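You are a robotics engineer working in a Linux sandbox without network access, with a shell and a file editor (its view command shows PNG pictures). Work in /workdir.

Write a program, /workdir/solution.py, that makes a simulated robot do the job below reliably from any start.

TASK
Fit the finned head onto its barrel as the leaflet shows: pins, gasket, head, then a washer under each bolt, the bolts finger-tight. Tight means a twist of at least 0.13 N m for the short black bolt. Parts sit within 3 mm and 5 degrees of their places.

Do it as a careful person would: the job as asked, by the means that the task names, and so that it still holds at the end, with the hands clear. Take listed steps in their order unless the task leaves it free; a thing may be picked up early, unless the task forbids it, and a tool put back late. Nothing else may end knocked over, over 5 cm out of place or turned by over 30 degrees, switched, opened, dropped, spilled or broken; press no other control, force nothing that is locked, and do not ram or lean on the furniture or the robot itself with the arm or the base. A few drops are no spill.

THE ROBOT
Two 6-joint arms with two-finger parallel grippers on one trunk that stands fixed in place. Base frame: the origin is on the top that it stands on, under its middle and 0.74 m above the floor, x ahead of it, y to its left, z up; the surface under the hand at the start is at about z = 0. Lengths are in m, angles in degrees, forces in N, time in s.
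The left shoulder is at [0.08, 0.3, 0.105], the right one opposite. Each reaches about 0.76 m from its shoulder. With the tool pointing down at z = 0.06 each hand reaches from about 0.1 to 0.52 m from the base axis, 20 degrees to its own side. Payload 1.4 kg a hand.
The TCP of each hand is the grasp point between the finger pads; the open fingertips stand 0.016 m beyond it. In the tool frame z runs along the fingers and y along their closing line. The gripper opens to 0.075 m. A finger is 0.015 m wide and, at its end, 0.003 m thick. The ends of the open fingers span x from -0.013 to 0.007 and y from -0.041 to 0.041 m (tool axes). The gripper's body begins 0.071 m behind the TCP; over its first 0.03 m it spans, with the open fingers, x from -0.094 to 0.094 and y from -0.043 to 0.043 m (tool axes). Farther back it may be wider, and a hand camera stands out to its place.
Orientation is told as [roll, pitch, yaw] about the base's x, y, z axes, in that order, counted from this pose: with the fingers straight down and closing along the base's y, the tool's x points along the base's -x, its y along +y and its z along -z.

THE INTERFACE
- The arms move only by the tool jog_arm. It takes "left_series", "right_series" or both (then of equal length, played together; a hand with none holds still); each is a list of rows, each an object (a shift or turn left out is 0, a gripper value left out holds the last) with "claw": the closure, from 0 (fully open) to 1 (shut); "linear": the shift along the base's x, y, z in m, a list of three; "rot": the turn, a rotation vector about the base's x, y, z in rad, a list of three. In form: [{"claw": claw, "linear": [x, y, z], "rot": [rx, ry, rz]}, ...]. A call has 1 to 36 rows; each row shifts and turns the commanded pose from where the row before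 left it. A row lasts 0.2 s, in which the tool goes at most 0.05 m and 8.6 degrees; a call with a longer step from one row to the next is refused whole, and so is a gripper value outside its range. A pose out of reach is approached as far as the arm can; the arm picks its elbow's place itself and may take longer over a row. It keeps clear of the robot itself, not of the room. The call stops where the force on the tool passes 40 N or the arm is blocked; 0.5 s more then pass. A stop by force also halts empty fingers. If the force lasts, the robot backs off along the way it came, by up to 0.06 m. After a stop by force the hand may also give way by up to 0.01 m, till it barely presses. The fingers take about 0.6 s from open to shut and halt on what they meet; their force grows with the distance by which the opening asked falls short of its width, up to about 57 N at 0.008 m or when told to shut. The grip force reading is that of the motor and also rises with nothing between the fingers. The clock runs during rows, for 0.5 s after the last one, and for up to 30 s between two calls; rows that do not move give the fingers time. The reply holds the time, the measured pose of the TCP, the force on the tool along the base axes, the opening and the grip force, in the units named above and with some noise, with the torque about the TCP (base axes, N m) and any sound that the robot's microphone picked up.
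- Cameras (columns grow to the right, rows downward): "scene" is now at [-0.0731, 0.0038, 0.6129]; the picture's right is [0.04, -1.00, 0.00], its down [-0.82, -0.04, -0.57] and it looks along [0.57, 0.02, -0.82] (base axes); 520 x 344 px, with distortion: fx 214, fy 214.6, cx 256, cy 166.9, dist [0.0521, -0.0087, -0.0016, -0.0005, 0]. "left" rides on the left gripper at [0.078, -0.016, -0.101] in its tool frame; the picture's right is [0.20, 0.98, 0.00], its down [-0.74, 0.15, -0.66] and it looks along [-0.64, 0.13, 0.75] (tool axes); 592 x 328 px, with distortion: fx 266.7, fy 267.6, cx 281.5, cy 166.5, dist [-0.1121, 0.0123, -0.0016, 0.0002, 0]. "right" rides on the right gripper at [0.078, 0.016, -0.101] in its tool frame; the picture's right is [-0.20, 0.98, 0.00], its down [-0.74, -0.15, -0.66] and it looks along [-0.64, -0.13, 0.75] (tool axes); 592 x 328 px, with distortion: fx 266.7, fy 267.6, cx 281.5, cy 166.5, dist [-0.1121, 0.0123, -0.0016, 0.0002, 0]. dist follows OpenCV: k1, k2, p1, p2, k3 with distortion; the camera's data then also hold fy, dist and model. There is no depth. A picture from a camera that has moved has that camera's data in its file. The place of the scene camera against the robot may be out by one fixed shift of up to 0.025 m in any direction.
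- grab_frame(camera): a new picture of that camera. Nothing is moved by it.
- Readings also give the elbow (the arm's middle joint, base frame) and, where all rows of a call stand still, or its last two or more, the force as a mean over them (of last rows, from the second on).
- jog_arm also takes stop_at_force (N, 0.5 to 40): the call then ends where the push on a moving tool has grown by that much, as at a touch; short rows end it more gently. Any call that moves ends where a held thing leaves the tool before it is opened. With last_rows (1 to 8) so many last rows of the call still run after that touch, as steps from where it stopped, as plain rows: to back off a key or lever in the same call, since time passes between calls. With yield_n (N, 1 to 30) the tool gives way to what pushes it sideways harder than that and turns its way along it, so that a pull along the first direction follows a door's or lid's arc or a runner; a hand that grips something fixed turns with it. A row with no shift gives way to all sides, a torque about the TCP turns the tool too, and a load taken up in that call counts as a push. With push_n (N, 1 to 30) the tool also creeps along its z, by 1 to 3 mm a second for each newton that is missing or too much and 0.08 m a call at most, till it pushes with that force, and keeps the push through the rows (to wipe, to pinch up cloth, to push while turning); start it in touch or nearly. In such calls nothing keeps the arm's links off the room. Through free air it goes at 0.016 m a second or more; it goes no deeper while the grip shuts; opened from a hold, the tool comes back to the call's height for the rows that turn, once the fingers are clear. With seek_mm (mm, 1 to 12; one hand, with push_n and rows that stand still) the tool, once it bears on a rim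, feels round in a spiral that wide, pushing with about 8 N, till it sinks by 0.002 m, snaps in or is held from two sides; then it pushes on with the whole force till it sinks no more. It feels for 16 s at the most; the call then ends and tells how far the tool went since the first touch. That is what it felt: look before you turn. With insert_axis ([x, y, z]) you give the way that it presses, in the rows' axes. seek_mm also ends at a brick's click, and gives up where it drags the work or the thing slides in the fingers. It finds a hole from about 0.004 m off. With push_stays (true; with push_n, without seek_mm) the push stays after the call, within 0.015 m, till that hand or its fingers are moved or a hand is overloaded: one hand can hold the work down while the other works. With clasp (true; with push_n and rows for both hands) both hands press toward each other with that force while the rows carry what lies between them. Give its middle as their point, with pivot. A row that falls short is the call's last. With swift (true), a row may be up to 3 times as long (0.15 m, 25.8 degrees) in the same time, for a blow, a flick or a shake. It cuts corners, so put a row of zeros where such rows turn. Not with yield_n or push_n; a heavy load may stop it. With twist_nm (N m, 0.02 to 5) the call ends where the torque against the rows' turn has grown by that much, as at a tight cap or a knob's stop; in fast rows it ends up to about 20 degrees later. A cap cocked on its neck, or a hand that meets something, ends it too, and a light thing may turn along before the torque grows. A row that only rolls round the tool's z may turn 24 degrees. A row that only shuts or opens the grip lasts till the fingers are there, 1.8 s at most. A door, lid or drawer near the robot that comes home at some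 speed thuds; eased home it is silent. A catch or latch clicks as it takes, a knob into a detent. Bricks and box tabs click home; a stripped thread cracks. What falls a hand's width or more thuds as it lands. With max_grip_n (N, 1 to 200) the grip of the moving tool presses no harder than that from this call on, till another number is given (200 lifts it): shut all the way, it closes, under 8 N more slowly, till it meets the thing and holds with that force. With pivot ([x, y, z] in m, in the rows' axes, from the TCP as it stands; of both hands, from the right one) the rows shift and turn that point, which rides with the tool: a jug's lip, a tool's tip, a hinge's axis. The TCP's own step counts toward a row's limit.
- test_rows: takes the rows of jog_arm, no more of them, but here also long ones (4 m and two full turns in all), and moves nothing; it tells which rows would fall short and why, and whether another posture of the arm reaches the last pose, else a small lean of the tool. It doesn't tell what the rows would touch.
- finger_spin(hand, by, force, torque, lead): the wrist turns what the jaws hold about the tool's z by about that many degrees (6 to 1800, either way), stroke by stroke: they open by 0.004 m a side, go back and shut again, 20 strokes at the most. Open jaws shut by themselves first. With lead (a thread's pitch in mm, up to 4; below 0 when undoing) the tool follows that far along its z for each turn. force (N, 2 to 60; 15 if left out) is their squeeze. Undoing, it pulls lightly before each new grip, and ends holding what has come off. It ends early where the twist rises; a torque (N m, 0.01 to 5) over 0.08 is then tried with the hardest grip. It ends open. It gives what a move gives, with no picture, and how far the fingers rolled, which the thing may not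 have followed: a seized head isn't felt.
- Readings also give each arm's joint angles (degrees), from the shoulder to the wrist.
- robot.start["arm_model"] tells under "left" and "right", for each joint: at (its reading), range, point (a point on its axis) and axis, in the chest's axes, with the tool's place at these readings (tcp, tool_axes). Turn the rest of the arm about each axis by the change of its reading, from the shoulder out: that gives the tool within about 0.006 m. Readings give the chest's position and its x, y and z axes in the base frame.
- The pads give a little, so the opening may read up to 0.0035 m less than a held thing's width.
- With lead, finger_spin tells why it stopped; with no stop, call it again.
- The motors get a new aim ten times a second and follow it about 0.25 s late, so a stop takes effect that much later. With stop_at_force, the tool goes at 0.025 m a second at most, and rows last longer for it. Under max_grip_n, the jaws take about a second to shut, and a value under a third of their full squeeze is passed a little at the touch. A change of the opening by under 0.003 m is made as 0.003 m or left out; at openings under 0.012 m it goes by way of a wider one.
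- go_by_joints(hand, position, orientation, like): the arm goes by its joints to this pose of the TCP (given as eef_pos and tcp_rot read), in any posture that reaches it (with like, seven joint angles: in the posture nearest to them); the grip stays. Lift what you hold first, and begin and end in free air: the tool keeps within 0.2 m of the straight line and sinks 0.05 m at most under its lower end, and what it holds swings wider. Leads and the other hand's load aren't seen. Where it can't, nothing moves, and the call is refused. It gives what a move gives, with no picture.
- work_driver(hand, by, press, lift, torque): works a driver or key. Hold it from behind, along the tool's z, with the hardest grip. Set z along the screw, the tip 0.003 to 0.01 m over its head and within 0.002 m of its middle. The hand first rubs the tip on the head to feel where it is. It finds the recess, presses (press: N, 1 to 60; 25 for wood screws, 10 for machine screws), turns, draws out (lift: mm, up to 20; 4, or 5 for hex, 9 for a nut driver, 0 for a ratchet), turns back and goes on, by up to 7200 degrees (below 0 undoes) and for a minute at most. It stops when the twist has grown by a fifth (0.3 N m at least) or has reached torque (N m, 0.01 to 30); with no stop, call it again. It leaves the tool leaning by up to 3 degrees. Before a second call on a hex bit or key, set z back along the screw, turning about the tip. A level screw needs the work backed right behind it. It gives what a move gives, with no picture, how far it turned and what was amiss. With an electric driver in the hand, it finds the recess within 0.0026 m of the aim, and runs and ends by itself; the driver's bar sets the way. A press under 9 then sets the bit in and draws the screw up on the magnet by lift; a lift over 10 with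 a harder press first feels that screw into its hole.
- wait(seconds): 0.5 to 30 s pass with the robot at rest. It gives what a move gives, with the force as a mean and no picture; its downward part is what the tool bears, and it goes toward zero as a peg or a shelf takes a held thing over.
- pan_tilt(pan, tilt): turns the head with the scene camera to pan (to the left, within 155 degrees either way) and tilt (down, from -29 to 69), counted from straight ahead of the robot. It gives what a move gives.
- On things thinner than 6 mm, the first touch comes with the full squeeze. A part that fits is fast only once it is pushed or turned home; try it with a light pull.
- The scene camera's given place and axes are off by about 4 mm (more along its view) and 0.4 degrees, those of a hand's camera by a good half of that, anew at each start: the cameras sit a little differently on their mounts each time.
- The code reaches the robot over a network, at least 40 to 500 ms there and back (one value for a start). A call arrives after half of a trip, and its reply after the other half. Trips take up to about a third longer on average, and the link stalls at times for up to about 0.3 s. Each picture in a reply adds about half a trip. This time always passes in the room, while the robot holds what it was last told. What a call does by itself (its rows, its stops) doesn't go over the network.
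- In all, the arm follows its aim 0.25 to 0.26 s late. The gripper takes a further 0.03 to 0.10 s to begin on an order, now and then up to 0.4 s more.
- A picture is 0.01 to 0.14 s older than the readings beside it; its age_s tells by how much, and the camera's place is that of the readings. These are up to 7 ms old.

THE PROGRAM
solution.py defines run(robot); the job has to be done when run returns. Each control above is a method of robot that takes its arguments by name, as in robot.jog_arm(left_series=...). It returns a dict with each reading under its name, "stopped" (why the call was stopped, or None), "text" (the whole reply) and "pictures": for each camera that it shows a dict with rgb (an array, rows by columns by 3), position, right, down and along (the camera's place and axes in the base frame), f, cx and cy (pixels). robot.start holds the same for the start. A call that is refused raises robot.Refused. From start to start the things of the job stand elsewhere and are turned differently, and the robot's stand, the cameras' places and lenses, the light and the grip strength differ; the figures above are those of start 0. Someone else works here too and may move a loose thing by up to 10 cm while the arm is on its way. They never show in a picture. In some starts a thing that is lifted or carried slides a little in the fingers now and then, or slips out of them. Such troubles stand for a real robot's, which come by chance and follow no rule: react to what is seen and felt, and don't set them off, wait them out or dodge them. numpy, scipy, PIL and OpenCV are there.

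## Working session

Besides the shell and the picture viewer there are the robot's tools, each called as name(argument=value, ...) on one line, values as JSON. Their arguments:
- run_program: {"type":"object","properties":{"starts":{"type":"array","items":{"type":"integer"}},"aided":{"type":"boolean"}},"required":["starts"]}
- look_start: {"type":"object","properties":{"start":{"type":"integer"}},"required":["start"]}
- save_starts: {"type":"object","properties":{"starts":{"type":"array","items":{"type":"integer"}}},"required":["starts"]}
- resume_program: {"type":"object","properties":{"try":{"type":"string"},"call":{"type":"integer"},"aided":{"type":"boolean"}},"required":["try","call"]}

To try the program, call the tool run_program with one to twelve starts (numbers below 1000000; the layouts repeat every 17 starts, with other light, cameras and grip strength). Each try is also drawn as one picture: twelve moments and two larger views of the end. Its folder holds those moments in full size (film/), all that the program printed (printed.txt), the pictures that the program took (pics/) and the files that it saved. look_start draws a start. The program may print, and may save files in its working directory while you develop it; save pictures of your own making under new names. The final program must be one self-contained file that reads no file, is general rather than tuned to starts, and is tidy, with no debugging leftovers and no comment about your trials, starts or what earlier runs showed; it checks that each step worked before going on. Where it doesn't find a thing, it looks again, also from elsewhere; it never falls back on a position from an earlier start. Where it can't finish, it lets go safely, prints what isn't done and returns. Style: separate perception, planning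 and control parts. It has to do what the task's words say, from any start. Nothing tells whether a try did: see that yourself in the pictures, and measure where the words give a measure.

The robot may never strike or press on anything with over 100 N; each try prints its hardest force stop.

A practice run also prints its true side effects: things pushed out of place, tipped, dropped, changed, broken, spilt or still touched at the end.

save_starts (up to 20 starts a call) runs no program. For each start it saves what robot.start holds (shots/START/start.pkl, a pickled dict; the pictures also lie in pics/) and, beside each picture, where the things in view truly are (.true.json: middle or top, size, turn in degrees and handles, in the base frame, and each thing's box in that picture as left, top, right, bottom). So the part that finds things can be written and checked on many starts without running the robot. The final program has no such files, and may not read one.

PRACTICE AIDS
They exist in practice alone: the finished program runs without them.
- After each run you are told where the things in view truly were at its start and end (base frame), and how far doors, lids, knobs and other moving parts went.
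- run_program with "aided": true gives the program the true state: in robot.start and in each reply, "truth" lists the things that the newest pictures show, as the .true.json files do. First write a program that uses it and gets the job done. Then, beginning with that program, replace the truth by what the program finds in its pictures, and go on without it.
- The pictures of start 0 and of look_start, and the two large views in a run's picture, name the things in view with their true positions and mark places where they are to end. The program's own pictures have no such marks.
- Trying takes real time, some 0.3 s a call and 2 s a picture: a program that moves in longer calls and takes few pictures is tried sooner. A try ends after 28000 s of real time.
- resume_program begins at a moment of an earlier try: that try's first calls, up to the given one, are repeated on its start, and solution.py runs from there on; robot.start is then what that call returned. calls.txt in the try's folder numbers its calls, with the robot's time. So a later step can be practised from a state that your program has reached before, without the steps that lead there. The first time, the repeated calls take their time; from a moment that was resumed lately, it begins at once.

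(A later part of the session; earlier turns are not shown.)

```bash
cd /workdir/dev; cat m/g_arm.py m/f_grip.py
```

```text
# ---------------------------------------------------------------- control: one arm

OPEN_WIDTH = 0.075
# By how many degrees a joint trails its aim: at no load, and for each N m of load.
FRICTION, FRICTION_PER_LOAD = np.array([0.33, 0.34, 0.3, 0.55, 0.53, 0.58]), np.array([0, 0.11, 0.1, 0.28, 0.5, 0])
DROOP = np.array([0, 0.15, 0.2, 0.07, 0, 0])
GIVE = np.array([0.72, 0.7, 0.76, 3.5, 6.0, 4.0])     # degrees for each N m
WEIGHTS = {"pin": 0.15, "gasket": 1.0, "head": 5.5, "washer": 0.1, "bolt": 0.35}
KICK_GAIN = np.array([0.6, 0.6, 0.63, 0.7, 0.62, 0.45])


class Arm:
    """Moves one arm, whose soft joints stick and lag, and takes its camera's pictures."""

    def __init__(self, robot, side):
        self.robot, self.side = robot, side
        self.kin = Kinematics(side)
        self.reading, self.play = None, np.zeros(6)
        self.note(robot.start)
        self.aim, self.aim_known = self.reading.copy(), False
        self.extra_kick = np.zeros((2, 6))
        self.fix, self.lens = np.eye(4), None
        self.part = None

    def note(self, reply):
        """Takes in a reply's readings; the rounded joint angles are sharpened by the hand's pose."""
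        def value(name):
            return np.array(reply[f"{self.side}_{name}"], float)

        q = np.delete(value("joint angles"), 2)
        read = frame(Rotation.from_euler("xyz", value("tcp_rot"), degrees=True).as_matrix(), value("eef_pos"))
        weight = 1 / spread(0.05, 0.04)
        rows = np.vstack([self.kin.slopes(q) * weight[:, None], np.eye(6) / 0.04])
        misses = gap(self.kin.nominal(q), read @ FINGERS_DOWN) * weight
        q = q + np.linalg.lstsq(rows, np.r_[misses, np.zeros(6)], rcond=None)[0]
        if self.reading is not None:
            self.play = np.clip(self.play - (q - self.reading), -BACKLASH, BACKLASH)
        self.reading, self.reply = q, reply
        self.width, self.force, self.torque = float(value("gripper_width")), value("wrist_force"), value("wrist_torque")
        return reply

    @property
    def q(self):
        return self.reading + self.play

    @property
    def pose(self):
        """The hand's pose, with what the last picture has shown to be amiss in this posture."""
        return self.fix @ self.kin.true(self.q)

    def solve(self, pose, margin=0.5):
        q = self.kin.solve(inv(self.fix) @ pose, margin)
        if q is None:
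            raise Trouble("a pose is out of the arm's reach")
        return q

    def hulls(self):
        return [place(self.pose, hull) for hull in hand_hulls(self.width)]

    def picture(self, data=None):
        picture = Picture(data or self.robot.grab_frame(camera=self.side)["pictures"][self.side])
        picture.pose, picture.kin, picture.q = self.pose @ self.kin.mount, self.kin, self.q
        picture.hidden = picture.cover(self.hulls())
        self.lens = picture
        return picture

    # -- the joints' aim

    def load(self, q):
        """The torques from the weight of the part in hand, whose pose counts from the hand's."""
        if self.part is None:
            return np.zeros(6)
        frames = self.kin.links(q)
        return WEIGHTS[self.part.name] * self.kin.levers(frames, place(frames[-1] @ self.part.pose, 0.018 * Z))

    def band(self, q):
        """How far each joint's aim must lead it before it moves."""
        return FRICTION + FRICTION_PER_LOAD * np.abs(self.kin.torques(q) + self.load(q))

    def holding(self, q):
        """The aim at which the joints rest at q with nothing to spare on either side."""
        return q - DROOP - GIVE * self.load(q) + (self.extra_kick[0] - self.extra_kick[1]) / 2

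    def dragging(self, q, step):
        return self.holding(q) + self.band(q) * np.clip(step / 0.3, -1, 1)

    def lose_aim(self):
        self.aim, self.aim_known = self.holding(self.reading), False

    def regain_aim(self):
        """Sets the aim afresh after a call that has changed it in a way of its own."""
        if not self.aim_known:
            self.extra_kick[:] = 0
            self.aim = np.clip(self.holding(self.reading), LOWER + 1, UPPER - 1)
            pose = self.kin.nominal(self.aim)
            angles = Rotation.from_matrix((pose @ FINGERS_DOWN)[:3, :3]).as_euler("xyz", degrees=True)
            self.note(self.robot.go_by_joints(hand=self.side, position=list(pose[:3, 3]), orientation=list(angles),
                                              like=list(np.insert(self.aim, 2, 0))))
            self.aim_known = True

    def rows_to(self, start, goal, speed):
        """Rows that carry the joints' aim evenly from start to goal."""
        count = 1
        while True:
            poses = [self.kin.nominal(start + (goal - start) * i / count) for i in range(count + 1)]
            steps = np.array([gap(a, b) for a, b in zip(poses, poses[1:])])
            excess = max(norm(steps[:, :3], axis=1).max() / 0.045, norm(steps[:, 3:], axis=1).max() / 0.14) / speed
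            if excess <= 1:
                return [{"linear": list(s[:3]), "rot": list(s[3:])} for s in steps]
            count = max(count + 1, int(count * excess))

    def run(self, way, speed=1.0, width=None, **options):
        """Leads the joints' aim through waypoints; tells whether the arm was stopped on the way."""
        way = [np.clip(q, LOWER + 0.3, UPPER - 0.3) for q in way]
        speeds = np.broadcast_to(speed, len(way))
        rows = [row for a, b, v in zip([self.aim] + way, way, speeds) for row in self.rows_to(a, b, v)]
        if width is not None:
            rows[0]["claw"] = float(np.clip(1 - width / OPEN_WIDTH, 0, 1))
        self.aim = way[-1]
        for first in range(0, len(rows), 36):
            reply = self.note(self.robot.jog_arm(**{f"{self.side}_series": rows[first:first + 36]}, **options))
            if reply["stopped"] or "short by" in reply["text"]:
                self.lose_aim()
                return True
        return False

    # -- moves

    def travel(self, way, speed=0.8, width=None):
        """Goes through free air by joint waypoints."""
        self.regain_aim()
        self.extra_kick *= 0.5
        self.fix = np.eye(4)
        goal = way[-1]
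        step = goal - ([self.reading] + way)[-2]
        slowing = goal - step * min(1, 3 / max(np.abs(step).max(), 1e-6))
        aims = [self.holding(q) for corner in way[:-1] for q in (corner, corner)]
        aims += [self.dragging(slowing, step)] + [self.dragging(goal, step)] * 4 + [self.holding(goal)]
        if self.run(aims, [speed] * (len(aims) - 5) + [0.2, 1, 1, 1, 1], width):
            raise Trouble("the arm was stopped on its way")

    def slide(self, goal, speed=0.2, **options):
        """Moves the hand straight to a pose."""
        self.regain_aim()
        start = self.pose
        step = gap(start, goal)
        way = [self.solve(shift(*step[:3] * share) @ turned_about(start, start[:3, 3], step[3:] * share))
               for share in (0.25, 0.5, 0.75, 1)]
        steps = np.diff([self.q] + way, axis=0) * len(way)
        aims = [self.dragging(q, step) for q, step in zip(way, steps)]
        aims = [self.dragging(self.reading, steps[0])] + aims + [aims[-1]] * 2 + [self.holding(way[-1])]
        if self.run(aims, [1] + [speed] * len(way) + [1] * 3, **options):
            raise Trouble("the arm was stopped in a straight move")

    def rise(self, height):
        """Moves the hand straight up or down; at the edge of its reach, by the shoulder alone."""
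        goal = shift(0, 0, height) @ self.pose
        if self.kin.solve(inv(self.fix) @ goal, 1) is None:
            self.lower(-height, 0.2)
        else:
            self.slide(goal)

    def nudge(self, step):
        """Kicks the joints on by small angles, and learns how hard each has to be kicked."""
        start, sign, side = self.reading, np.sign(step), (step < 0).astype(int)
        beyond = np.minimum(np.abs(step) / KICK_GAIN, np.abs(step) + 0.4) + self.extra_kick.mean(0)
        rest = self.holding(start + step)
        kick = self.holding(start) + sign * (1.1 * self.band(start) + beyond)
        rest[0] += sign[0] * 0.8 * FRICTION[0]
        if self.run([kick, kick, rest, rest]):
            raise Trouble("the arm was stopped in a small move")
        short = (step - (self.reading - start)) * sign
        stuck = (short > 0.75 * np.abs(step)) & (step != 0)
        lesson = np.clip(short, -0.8, 0.8) + 0.08 * stuck
        self.extra_kick[side, range(6)] += lesson
        self.extra_kick[1 - side, range(6)] -= np.where(np.abs(lesson) > 0.35, 0.5 * lesson, 0)

    def settle(self, goal, at=PINCH, slack=0.5, height_slack=1.5, twist_slack=2.0, rounds=10):
        """Brings a point on the hand within so many millimetres of where a pose would have it."""
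        for _ in range(rounds):
            miss = np.r_[place(goal, at) - place(self.pose, at), gap(self.pose, goal)[3:]] / spread(1, 1)
            if norm(miss[:2]) < slack and abs(miss[2]) < height_slack and abs(miss[5]) < twist_slack:
                return True
            slopes = self.kin.slopes(self.q, at) / spread(1, 1)[:, None]
            self.nudge(self.cheapest_step(slopes, miss, np.array([slack, slack, height_slack, 1.2, 1.2, twist_slack])))
        return False

    @staticmethod
    def cheapest_step(slopes, miss, slack):
        """The joint step that best cancels a miss, counting how unsurely each joint obeys."""
        scatter = np.array([0.13, 0.16, 0.25, 0.14, 0.09, 0.1])
        slopes, miss = slopes / slack[:, None], miss / slack
        best = np.inf, None
        for used in map(np.array, itertools.product((False, True), repeat=6)):
            if used.any():
                step = np.zeros(6)
                step[used] = np.linalg.lstsq(slopes[:, used], miss, rcond=None)[0]
                unsure = scatter * used * np.clip(0.4 + 2 * np.abs(step), 0, 1.2)
                cost = norm(slopes @ step - miss) ** 2 + norm(slopes * unsure) ** 2
                best = min(best, (cost, step), key=lambda b: b[0])
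        return best[1]

    def lower(self, depth, speed=0.06):
        """Lowers the hand by its shoulder alone, so that it keeps its course; it gives way softly."""
        self.regain_aim()
        step = np.array([0, -depth / self.kin.slopes(self.q, PINCH)[2, 1], 0, 0, 0, 0])
        aim = self.dragging(self.reading + step, step)
        return self.run([self.dragging(self.reading, step), aim, aim, aim], [1, speed, 1, 1])

    def rest(self):
        """Stops pressing on whatever the hand touches."""
        self.regain_aim()
        self.run([self.holding(self.reading)] * 2)

    def grip(self, width, force=200):
        self.run([self.aim] * 4, width=width, max_grip_n=force)
        return self.width

    def follow(self, way, speed=1.0, **options):
        """Leads the joints along a curved way; tells whether the arm was stopped."""
        steps = np.gradient(np.array(way), axis=0) * 2
        aims = [self.dragging(q, step) for q, step in zip(way, steps)]
        return self.run(aims + [aims[-1], self.holding(way[-1])], speed, **options)


# ---------------------------------------------------------------- planning: grips

PAD = np.array([(x, 0, z) for z in np.arange(3, 15.5, 0.5) for x in np.arange(6, -16, -0.5)
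                if z < 14.4 + 0.16 * x and x > -6.5 - 0.88 * (13.5 - z)]) * MM
HOVER, SPIN_OPENING, DETOUR_COST = 0.06, 0.029, 1.5

# Where the parts belong, counted from the barrel; the bolts as they rest before they are turned.
HEAD_TOP = GASKET_THICKNESS + BOSS_HEIGHT
TIGHT_BOLT_Z, LOOSE_BOLT_RISE, THREAD_LEAD = HEAD_TOP + WASHER_THICKNESS - SHANK_LENGTH, 0.0065, 0.0015
SEATS = {"pin": [shift(x, y, -PIN_DEPTH) for x, y in PIN_HOLES],
         "gasket": [shift(0, 0, GASKET_THICKNESS)], "head": [shift(0, 0, GASKET_THICKNESS)],
         "washer": [shift(x, y, HEAD_TOP) for x, y in BOLT_HOLES],
         "bolt": [shift(x, y, TIGHT_BOLT_Z + LOOSE_BOLT_RISE) for x, y in BOLT_HOLES]}
# How high over its seat a part first meets the stack, and how high over it the fingers let go.
FITTING = {"pin": (0.012, 0.0), "gasket": (0.012, 0.005), "head": (0.01, 0.0), "washer": (0.001, 0.001),
           "bolt": (0.0385, 0.008)}


class Grip:
    """A way to hold a part: the hand's pose in the part's frame, its opening before, the width after, and a cost."""

    def __init__(self, pose, opening, width, cost=0.0):
        self.pose, self.opening, self.width, self.cost = pose, opening, width, cost


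def pinch(lean, floor, top, depth=1.0):
    """The hand leaning on a round part, its fingertips down to a floor and at most a depth past the part's axis."""
    pose, side = tool_pose((0, 0, 0), 0, lean), np.sign(lean)
    pad = place(pose, PAD)
    rise = floor - pad[:, 2].min()
    past = pad[:, 0] * side
    return shift(-side * max(past[pad[:, 2] + rise < top].mean(), past.max() - depth), 0, rise) @ pose


def end_grips(floor, top, opening, width, depths):
    upright_grips = [Grip(pinch(lean, floor, top), opening, width, abs(lean - 22) / 60) for lean in (5, 15, 25, 35)]
    return upright_grips + [Grip(pinch(lean, floor, top, depth), opening, width, cost + 0.4 * k) for k, depth in enumerate(depths)
                            for lean, cost in ((44, 0.5), (52, 0.6), (60, 0.9), (-36, 1.0), (-45, 1.0))]


def side_grips(name, places, opening, width):
    """Grips across a rod that lies, good only for laying it down elsewhere."""
    grips = [Grip(shift(0, 0, s) @ turn(1, -90) @ tool_pose((0, 0, 0), heading, lean) @ shift(-0.002 * (lean > 0), 0, -0.011),
                  opening, width, k / 10 + abs(lean) / 100)
             for k, s in enumerate(places) for heading in (0, 180) for lean in (0, -12, 20)]
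    shut, body = np.vstack(both_fingers(FINGER_SKIN, width + 0.003)), Thing(name, np.eye(4)).blocks()
    return [grip for grip in grips if min(block.distance(place(grip.pose, shut)).min() for block in body) > 0]


GRIPS = {"pin": end_grips(0.0135, PIN_LENGTH, 0.02, 0.0085, (0.0038,)),
         "bolt": end_grips(0.049, BOLT_LENGTH, 0.028, 0.0165, (0.008, 0.006)),
         "washer": [Grip(pinch(lean, floor, WASHER_THICKNESS), 0.032, 0.022, cost + lean / 60)
                    for lean in (0, 8, 16, 24, 32) for floor, cost in ((-0.0013, 0), (0.0007, 0.8))],
         "gasket": [Grip(tool_pose((x, y, -0.001), heading, lean) @ shift(0.002, 0, -0.0095), 0.043, width, abs(lean - 12) / 60)
                    for lean in (0, 10, 20, 30) for x, y, width, headings in
                    ((0.0414, -0.003, 0.028, (90, 270)), (-0.0414, -0.003, 0.028, (90, 270)), (0, 0.0394, 0.024, (0, 180)))
                    for heading in headings],
         "head": [Grip(tool_pose((0, 0, 0.046), heading, lean) @ shift(*-PINCH), 0.044, 0.0274, abs(lean - 22) / 60)
                  for lean in (5, 15, 25, 33) for heading in range(0, 360, 15)]}
SIDE_GRIPS = {"pin": side_grips("pin", (0.012,), 0.019, 0.0085),
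              "bolt": side_grips("bolt", (0.029, 0.022, 0.015, 0.008), 0.018, 0.008) + side_grips("bolt", (0.056,), 0.028, 0.0165)}


def like_poses(name, pose):
    """The poses in which a part looks the same."""
    if name in FRONTS:
        return [pose]
    ends = [np.eye(4)] if name == "bolt" else [np.eye(4), shift(0, 0, BODIES[name][0][3]) @ turn(1, 180)]
    return [pose @ end @ turn(2, spin) for end in ends for spin in range(0, 360, 10)]


class Transfer:
    """A plan for one arm to take a part with a grip and to set it down; the poses are the part's."""

    def __init__(self, arm, grip, start, goal, cost):
        self.arm, self.grip, self.start, self.goal, self.cost = arm, grip, start, goal, cost
        self.is_detour, self.held = False, inv(grip.pose)


class GripPlanner:
    """Chooses how an arm takes and sets down a part among the given obstacles."""

    def __init__(self, arm, name, seat, blocks):
        self.arm, self.name, self.seat, self.blocks = arm, name, seat, blocks
        self.rooms, self.settings = {}, {}

    def easiest(self, grip, poses, lift, raised=0.0):
        """The cost of the easiest of a part's poses for a grip, and that pose."""
        if grip.opening not in self.rooms:
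            self.rooms[grip.opening] = Room(self.arm.kin, self.blocks, grip.opening)
        room, best = self.rooms[grip.opening], (np.inf, None)
        for pose in poses:
            hand = shift(0, 0, raised) @ pose @ grip.pose
            if hand[2, 2] < -0.45 and abs(hand[2, 1]) < 0.37:
                cost = room.strain(hand, lift) + 5 * hand[2, 1] ** 2
                if cost < best[0]:
                    eye = place(shift(0, 0, 0.03) @ hand, self.arm.kin.mount[:3, 3])
                    cost += 1.5 * (1 - in_sight(eye, place(pose, CORES.get(self.name, [Z * 0.05])) + 0.004 * Z,
                                                self.blocks).mean()) * (raised == 0)
                best = min(best, (cost, pose), key=lambda b: b[0])
        return best

    def taking(self, grip, pose):
        return self.easiest(grip, like_poses(self.name, pose), HOVER)

    def setting(self, grip):
        if grip not in self.settings:
            entry, release = FITTING[self.name]
            self.settings[grip] = self.easiest(grip, like_poses(self.name, self.seat)[:36], entry - release + 0.03, release + 0.003)
        return self.settings[grip]

    def transfer(self, start, limit):
        """The cheapest plan to bring the part from a pose to its seat, if one costs less than a limit."""
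        best = None
        for grip in sorted(GRIPS[self.name], key=lambda grip: grip.cost):
            take, first = self.taking(grip, start) if grip.cost < limit else (np.inf, None)
            put, last = self.setting(grip) if grip.cost + take < limit else (np.inf, None)
            if grip.cost + take + put < limit:
                limit = grip.cost + take + put
                best = Transfer(self.arm, grip, first, last, limit)
        return best

    def free_spots(self, count=8):
        """Flat places with room round them, the handiest for this arm first."""
        spots = box_corners(np.arange(0.18, 0.47, 0.02), np.arange(-0.42, 0.43, 0.02), [0])
        ground = [block for block in self.blocks if block.corners()[:, 2].max() < 0.01]
        levels = heights(ground, spots[:, None] + ring(0, 0.04, 8))
        spots[:, 2] = levels.max(1)
        room = np.min([block.distance(spots + 0.008 * Z) for block in self.blocks if block not in ground], 0)
        merit = (np.minimum(room, 0.065) - 0.12 * np.abs(norm(spots - self.arm.kin.base, axis=1) - 0.27)
                 + 0.005 * (spots[:, 2] > 0) - (np.ptp(levels, axis=1) > 0.001) - (room < 0.04))
        for _ in range(count):
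            if merit.max() > -0.5:
                spot = spots[merit.argmax()]
                merit[norm(spots - spot, axis=1) < 0.05] = -1
                yield spot, ground

    def detour(self, start, planners, limit):
        """The cheapest plan to lay a rod down where one of the arms can take it as its seat needs."""
        takings = [(*self.taking(grip, start), grip) for grip in SIDE_GRIPS.get(self.name, [])]
        takings = sorted(((cost + grip.cost + DETOUR_COST, first, grip) for cost, first, grip in takings), key=lambda t: t[0])
        takings = [taking for taking in takings if taking[0] < limit][:6]
        best, yaws = None, np.arange(0, 360, 20.0)
        for spot, ground in self.free_spots() if takings else []:
            for rest in lying(self.name, ground, np.tile(spot, (len(yaws), 1)), yaws):
                onward = cheapest(planner.transfer(rest, min(limit - takings[0][0], 3)) for planner in planners)
                for take, first, grip in takings if onward else []:
                    put, last = self.easiest(grip, [rest], HOVER, 0.002)
                    if take + put + onward.cost < limit:
                        limit = take + put + onward.cost
                        best = Transfer(self.arm, grip, first, last, limit)
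                        best.is_detour = True
            if best and best.cost < takings[0][0] + 1.5:
                break
        return best


def spinning(kin, blocks, top):
    """The cost, the lean and the first and last heading of the best strokes for turning a bolt with its top here."""
    room, headings, best = Room(kin, blocks, SPIN_OPENING), azimuth(kin, top) + np.arange(105, -106, -15), (np.inf,)
    for lean in (6, 13, 20, 27, 34, 41):
        strains = [room.strain(spin_pose(top, heading, lean), 0.03) for heading in headings]
        for steps in (8, 12):
            for k in range(len(headings) - steps):
                cost = max(strains[k:k + steps + 1]) + lean / 30 + 0.3 * (steps == 8)
                best = min(best, (cost, lean, headings[k], headings[k + steps]))
    return best


def spin_pose(top, heading, lean):
    return upright(*top, heading) @ pinch(lean, -0.008, 0)


def cheapest(plans):
    return min((plan for plan in plans if plan), key=lambda plan: plan.cost, default=None)
```

```bash
cd /workdir/dev; cat m/e_held.py m/h_work.py
```

```text
# ---------------------------------------------------------------- perception: parts in the hand and on the stack

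PINCH = np.array([-0.001, 0, 0.009])
# How far off its seat a part may be: sideways and up in millimetres, tilted in degrees.
SEAT_SLACK = {"pin": (1.8, 2, 5), "gasket": (2, 1.8, 2), "head": (2, 1.6, 1.5), "washer": (2.2, 1.8, 5), "bolt": (2.5, 4.5, 5)}


def fit_in_hand(pictures, hand, held, shape):
    """Fits a part that was gripped in a certain way; the fit's pose counts from the hand's."""
    def outline(eye):
        return carried(held, shape(place(inv(held), eye)))
    fit = track(pictures, hand, outline, spread((1.2, 0.8, 1.2), (1, 2, 1)), (4, 3, 3, 2, 2), pivot=PINCH)
    fit.pose = inv(hand) @ fit.pose @ held
    return fit


def fit_slipped(pictures, hand, held, shape):
    """Fits a part that may have slid down between the fingers, or swung about them."""
    down = unit(-hand[2, :3] * (1, 0, 1))
    slips = [shift(*PINCH + down * slide) @ turn(1, swing) @ shift(*-PINCH)
             for slide in (-0.003, 0, 0.003, 0.006, 0.009) for swing in (0, -6, 6, -13, 13, -22, 22)]
    return max((fit_in_hand(pictures, hand, slip @ held, shape) for slip in slips), key=lambda fit: fit.support)


def fit_on_stack(pictures, name, goal):
    """Fits a part at its seat or, if that is plainly better, beside or over it; what is sunk in the stack is left out."""
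    sunk = {"pin": 0.014, "bolt": 0.04}.get(name, -1)

    def outline(eye):
        edges = SHAPES[name](eye)
        return edges[edges[:, 2] > sunk]
    if name == "washer":
        offsets, leeway = [(0, 0, 0), *ring(0, 0.003, 6), *ring(0, 0.006, 10)], spread((2, 2, 0.15), (0.5, 0.5, 0.01))
    else:
        offsets = Z * np.arange(0, 0.042 if name == "bolt" else 0.014, 0.003)[:, None]
        leeway = spread(1.5, (1, 1, 1 if name in FRONTS else 0.01))
    fits = [track(pictures, shift(*offset) @ goal, outline, leeway, (4, 3, 2, 2)) for offset in offsets]
    return max(fits, key=lambda fit: fit.support + 0.08 * is_seated(name, fit.pose, goal))


def is_seated(name, pose, goal):
    miss, (sideways, up, tilt) = gap(goal, pose) / spread(1, 1), SEAT_SLACK[name]
    return norm(miss[:2]) < sideways and abs(miss[2]) < up and norm(miss[3:5]) < tilt


def hole_darkness(picture, mouth):
    """By what share a small hole in the deck is darker than the deck round it."""
    inside, beside = (picture.sample(picture.pixels(mouth + ring(0, radius, 12)))[0].mean(1) for radius in (0.002, 0.009))
    return 1 - np.median(inside) / np.median(beside)


# ---------------------------------------------------------------- control: moving about and looking

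LANDMARKS = ("barrel", "gasket", "head", "gasket board", "bolt board")
SMALL_THINGS_LAYER = Block.on(np.eye(4), 0.3, 0, 0, 0.07, 1, 1)


class Workplace:
    """Both arms at the table: leads them about, and finds out with their cameras what is where."""

    def __init__(self, robot):
        self.robot = robot
        self.arms = [Arm(robot, side) for side in ("left", "right")]
        self.calibration = Calibration([arm.kin for arm in self.arms])
        self.bench, self.scene_offset = Bench(), np.zeros(3)

    def other(self, arm):
        return self.arms[arm is self.arms[0]]

    def nearer_first(self, point):
        return sorted(self.arms, key=lambda arm: norm(point - arm.kin.base))

    def obstacles(self, arm, but=(), other_at=None):
        other = self.other(arm)
        return [TABLE, MAST, *arm_blocks(other.kin, other.q if other_at is None else other_at, other.width, ARMS_APART),
                *self.bench.blocks(but)]

    def room(self, arm, width=0.0):
        load = arm.part and np.vstack([block.corners() for block in arm.part.blocks()])
        return Room(arm.kin, [*self.obstacles(arm), SMALL_THINGS_LAYER], max(arm.width, width), load)

    def apart(self, arm, q, other_q):
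        """How much room an arm has from the other one."""
        other = self.other(arm)
        return Room(arm.kin, arm_blocks(other.kin, other_q, other.width, ARMS_APART), arm.width).round_all(q)

    def go(self, arm, q, **options):
        """Leads an arm through free air; sends the other one to its rest if that is in the way."""
        if np.abs(q - arm.q).max() < 1.5:
            return
        other, width = self.other(arm), max(arm.width, options.get("width") or 0)
        if other.part is None and self.apart(arm, q, other.q) < 0.015:
            self.park(other)
        try:
            way = self.room(arm, width).route(arm.q, q)
        except Trouble:
            if other.part is not None or np.abs(other.q - PARKED).max() < 5:
                raise
            other.travel(self.room(other).route(other.q, PARKED))
            way = self.room(arm, width).route(arm.q, q)
        arm.travel(way, **options)

    def park(self, arm):
        self.go(arm, PARKED)

    def aligned_picture(self, arm, things, hulls=()):
        """A picture by which the hand's pose has been set right against known things, and whether that worked."""
        picture = arm.picture()
        leeway = spread(2, 0.4) if things == [self.bench["barrel"]] else spread(0.8, 0.2)
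        correction = self.bench.register(picture.without(hulls), things, leeway)
        if correction is not None:
            picture.pose, arm.fix = correction @ picture.pose, correction @ arm.fix
        return picture, correction is not None

    # -- the large things

    def scene_pictures(self):
        for pan, tilt in ((0, 55), (25, 60), (-25, 60), (0, 42)):
            self.robot.pan_tilt(pan=pan, tilt=tilt)
            picture = Picture(self.robot.grab_frame(camera="scene")["pictures"]["scene"])
            picture.pose = shift(*self.scene_offset) @ picture.pose
            yield picture

    def find_from_afar(self, names):
        """Finds large things roughly with the scene camera, whose place is set right by what is known."""
        poses = {}
        for picture in self.scene_pictures():
            known = [thing for thing in self.bench.all(*LANDMARKS) if thing.name not in names]
            if known:
                correction = self.bench.register(picture, known, spread(6, 0.4))
                picture.pose = picture.pose if correction is None else correction @ picture.pose
            elif "barrel" not in poses:
                barrel = find_large(picture, "barrel")
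                self.scene_offset[2] = 0 if barrel is None else DECK_Z - barrel[2, 3]
                picture.pose = shift(*self.scene_offset) @ picture.pose
            for name in names:
                pose = None if name in poses else find_large(picture, name)
                if pose is not None:
                    poses[name] = upright(*pose[:2, 3], LEVELS[name], yaw_of(pose))
            if len(poses) == len(names):
                return poses
        raise Trouble("not found: " + ", ".join(name for name in names if name not in poses))

    def fit_large(self, picture, thing):
        shape = self.bench.shape(thing)
        if self.calibration.count(kin=picture.kin) < 2:
            return locate(picture, [thing.pose], shape, 56)
        fit = track([picture], thing.pose, shape, spread(3, 0.7), (5, 4, 3, 2, 2))
        if fit.score > 0.75 and self.calibration.count(thing=thing):
            return fit
        poses = [thing.pose @ turn(2, yaw) for yaw in (-4, -2, 0, 2, 4)]
        anew = locate_level(picture, poses, shape, 28, spread((10, 10, 3), (0.7, 0.7, 3)))
        return anew if anew.score > fit.score + 0.05 else fit

    def sight(self, picture, things):
        """Fits the large things that a hand's picture shows; gives those that were found."""
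        found = []
        for thing in things:
            eye, others = picture.pose[:3, 3], self.bench.blocks([thing])
            edges = place(thing.pose, thing.outline(place(inv(thing.pose), eye))[:, :3])
            least = 0.35 if "board" in thing.name else 0.5
            if norm(eye - thing.pose[:3, 3]) > 0.42 or view_of(picture, picture.pose, edges, others).mean() < least:
                continue
            fit = self.fit_large(picture, thing)
            fit.score < 0.7 and say(thing.name, 'score %.2f shown %.2f' % (fit.score, fit.shown), untwist(inv(thing.pose) @ fit.pose) / U6)  # DEV
            if fit.score > 0.6 and fit.shown > 0.3:
                self.calibration.add(picture, thing, fit)
                found.append(thing)
                self.check_front(picture, thing, fit)
        return found

    def check_front(self, picture, thing, fit):
        if thing.name in FRONTS and not thing.fitted:
            exact = copy.copy(picture)
            exact.pose = thing.pose @ inv(self.calibration.sightings[-1][3])
            thing.front_evidence += front_evidence(exact, thing, self.bench.blocks([thing]))
            if thing.front_evidence < 0:
                self.calibration.turn_round(thing)

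    def go_to_best(self, arm, views, merit, wanted, allowed=lambda q: True):
        """Takes the hand's camera to the best of some viewpoints that has room."""
        room = self.room(arm)
        ranked = [q for q, _ in sorted(views, key=lambda v: np.abs(v[0] - arm.q).max() / 4000 - merit(*v))]
        for need in (wanted, 0.7 * wanted):
            for q in itertools.islice((q for q in ranked if room.round_all(q) > need and allowed(q)), 4):
                try:
                    way = room.route(arm.q, q, need)
                except Trouble:
                    continue
                if np.abs(q - arm.q).max() > 1:
                    arm.travel(way)
                return
        raise Trouble("no place to look from")

    def calibrate(self, arm):
        """Looks at the barrel from several postures, which shows how the arm differs from its readings."""
        barrel, pictures = self.bench["barrel"], []
        deck = place(barrel.pose, DECK_OUTLINE[::6, :3])
        views = [(q, camera) for q, camera in viewpoints(arm.kin, [barrel.pose[:3, 3]], (0.17, 0.27), (-10, 30))
                 if unit(camera[:3, 3] - barrel.pose[:3, 3])[2] > 0.6 and view_of(arm.lens, camera, deck, []).mean() > 0.9]
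        for _ in range(6):
            first = not pictures
            self.go_to_best(arm, views, lambda q, _: self.calibration.gain(arm.kin, q, barrel) / 16
                            - first * norm(q[4:] - (90, 0)) / 300, (0.06, 0.04, 0.03)[len(pictures)])
            picture = arm.picture()
            views = [view for view in views if np.abs(view[0] - arm.q).max() > 10]
            if self.sight(picture, [barrel]):
                self.scene_offset[:2] = (barrel.pose - barrel.first_pose)[:2, 3]
                for thing in self.bench.things:
                    if not self.calibration.count(thing=thing):
                        thing.pose = shift(*self.scene_offset[:2]) @ thing.first_pose
                if not first:
                    self.sight(picture, self.bench.all(*LANDMARKS[1:]))
                pictures.append(picture)
            if len(pictures) == 3:
                return pictures
        raise Trouble(f"the {arm.side} hand's camera doesn't find the barrel")

    def make_sure_of_front(self, thing):
        """Looks at a thing from further sides till it is plain which way its front points."""
        for arm in self.nearer_first(thing.pose[:3, 3]) * 2:
            if thing.front_evidence > 0.45:
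                return
            others = self.bench.blocks([thing])
            edges = place(thing.pose, thing.outline(Z)[::5, :3])

            def merit(_, camera):
                fronts = [front_view(arm.lens, camera, thing.pose @ turn(2, yaw), thing.name, others) for yaw in (0, 180)]
                return max(fronts) + 2 * min(view_of(arm.lens, camera, edges, others).mean(), 0.8)
            self.park(self.other(arm))
            views = [view for view in viewpoints(arm.kin, [edges.mean(0)], (0.17, 0.3), (-10, 45))
                     if np.abs(view[0] - arm.q).max() > 15]
            self.go_to_best(arm, views, merit, 0.03)
            self.sight(arm.picture(), self.bench.all(*LANDMARKS))
        if thing.front_evidence < 0.15:
            raise Trouble(f"the front of the {thing.name} can't be made out")

    def find_again(self, thing):
        """Finds a large thing that isn't where it was."""
        for arm in self.arms:
            self.park(arm)
        pose = self.find_from_afar([thing.name])[thing.name]
        self.calibration.forget(thing)
        thing.pose = thing.first_pose = pose
        thing.front_evidence = 0.0
        self.make_sure_of_front(thing)

    # -- the small parts

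    def comb(self, arm, middle, half, count, pictures=(), calibrating=False):
        """Takes pictures till the table round a place has been seen from several sides."""
        grid = box_corners(*[np.arange(-h - 0.1, h + 0.101, 0.02) for h in half], [0])
        weights = np.exp(-norm(np.maximum(np.abs(grid[:, :2]) - half, 0), axis=1) / 0.08)
        spots, blocks, pictures = place(middle, grid), self.bench.blocks(), list(pictures)
        tops = heights([block for thing in self.bench.all(*LANDMARKS) for block in thing.blocks()], spots)
        spots[:, 2] = tops + 0.012
        weights = weights * within_reach(spots) * np.where(tops > 0.037, 3, 1) * (tops < 0.0385)
        spots, weights = spots[weights > 0], weights[weights > 0]
        coverage = Coverage(spots, weights, blocks)
        views = list(viewpoints(arm.kin, spots[weights > 0.5 * min(weights.max(), 1)], (0.2, 0.3), (-25, 15)))
        for picture in pictures:
            coverage.add(picture)
        for _ in range(count):
            self.go_to_best(arm, views, lambda _, camera: coverage.gain(arm.lens, camera), 0.03)
            pictures.append(arm.picture())
            if calibrating:
                self.sight(pictures[-1], self.bench.all(*LANDMARKS))
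            coverage.add(pictures[-1])
        return pictures

    def align(self, pictures):
        for picture in pictures:
            picture.pose = picture.kin.true(picture.q) @ picture.kin.mount
            correction = self.bench.register(picture, self.bench.all(*LANDMARKS), spread(1.2, 0.3))
            picture.pose = picture.pose if correction is None else correction @ picture.pose

    def missing(self, name):
        """How many parts of a kind are neither fitted nor known to lie somewhere."""
        fitted = [part for part in self.bench["barrel"].fitted if part.name == name]
        return len(SEATS[name]) - len(fitted) - len(self.bench.all(name))

    def note_parts(self, name, pictures, middle, radius):
        """Adds the parts that some pictures show round a place to what is known."""
        for part in PartFinder(name, pictures, self.bench).find(middle, radius):
            part.trust -= 0.1 * sum(overlap(part, other) for other in self.bench.disproved)
            say('   candidate', name, '%.2f' % part.trust, part.middle * 1e3, 'L' * bool(lies(part.pose)), dev_miss(part)) if part.trust > 0.6 else None  # DEV
            if part.trust > 0.62 and self.missing(name) > 0 and not any(overlap(part, other) for other in self.bench.all(name)):
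                self.bench.things.append(part)

    def search_for(self, name, last_seen):
        """Looks for missing parts: round where one was last, then all over the table."""
        wanted = self.missing(name)
        tiles = sorted(box_corners((0.3, 0.46), (-0.42, -0.21, 0, 0.21, 0.42), [0]), key=lambda p: norm(p - last_seen))
        for middle in [last_seen * (1, 1, 0)] + tiles:
            arm = self.nearer_first(middle)[0]
            self.park(self.other(arm))
            pictures = self.comb(arm, shift(*middle), (0.09, 0.09), 4)
            self.align(pictures)
            self.note_parts(name, pictures, middle, 0.2)
            if self.missing(name) < wanted:
                return
        raise Trouble(f"a {name} is nowhere to be found")

    def survey(self):
        """Calibrates the arms and finds everything."""
        for arm in self.arms:
            self.calibration.see_fingers(arm.kin, arm.picture(self.robot.start["pictures"][arm.side]), arm.width)
            arm.travel([PARKED])
            self.calibration.see_fingers(arm.kin, arm.picture(), arm.width)
            arm.grip(0.026)
            arm.picture()
        poses = self.find_from_afar(list(LEVELS))
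        self.bench.things = [Thing(name, poses[name]) for name in LEVELS]
        pictures = {}
        for arm, name in zip(self.arms, ("gasket board", "bolt board")):
            seen = self.calibrate(arm)
            pictures[name] = self.comb(arm, self.bench[name].pose, BODIES[name][0][4:], 6, seen, calibrating=True)
            self.park(arm)
        self.bench["leaflet"].pose = self.find_from_afar(["leaflet"])["leaflet"]
        for board, names in (("gasket board", ["pin"]), ("bolt board", ["washer", "bolt"])):
            self.align(pictures[board])
            for name in names:
                self.note_parts(name, pictures[board], self.bench[board].pose[:3, 3], 0.26)
        for name in FRONTS:
            self.make_sure_of_front(self.bench[name])
```

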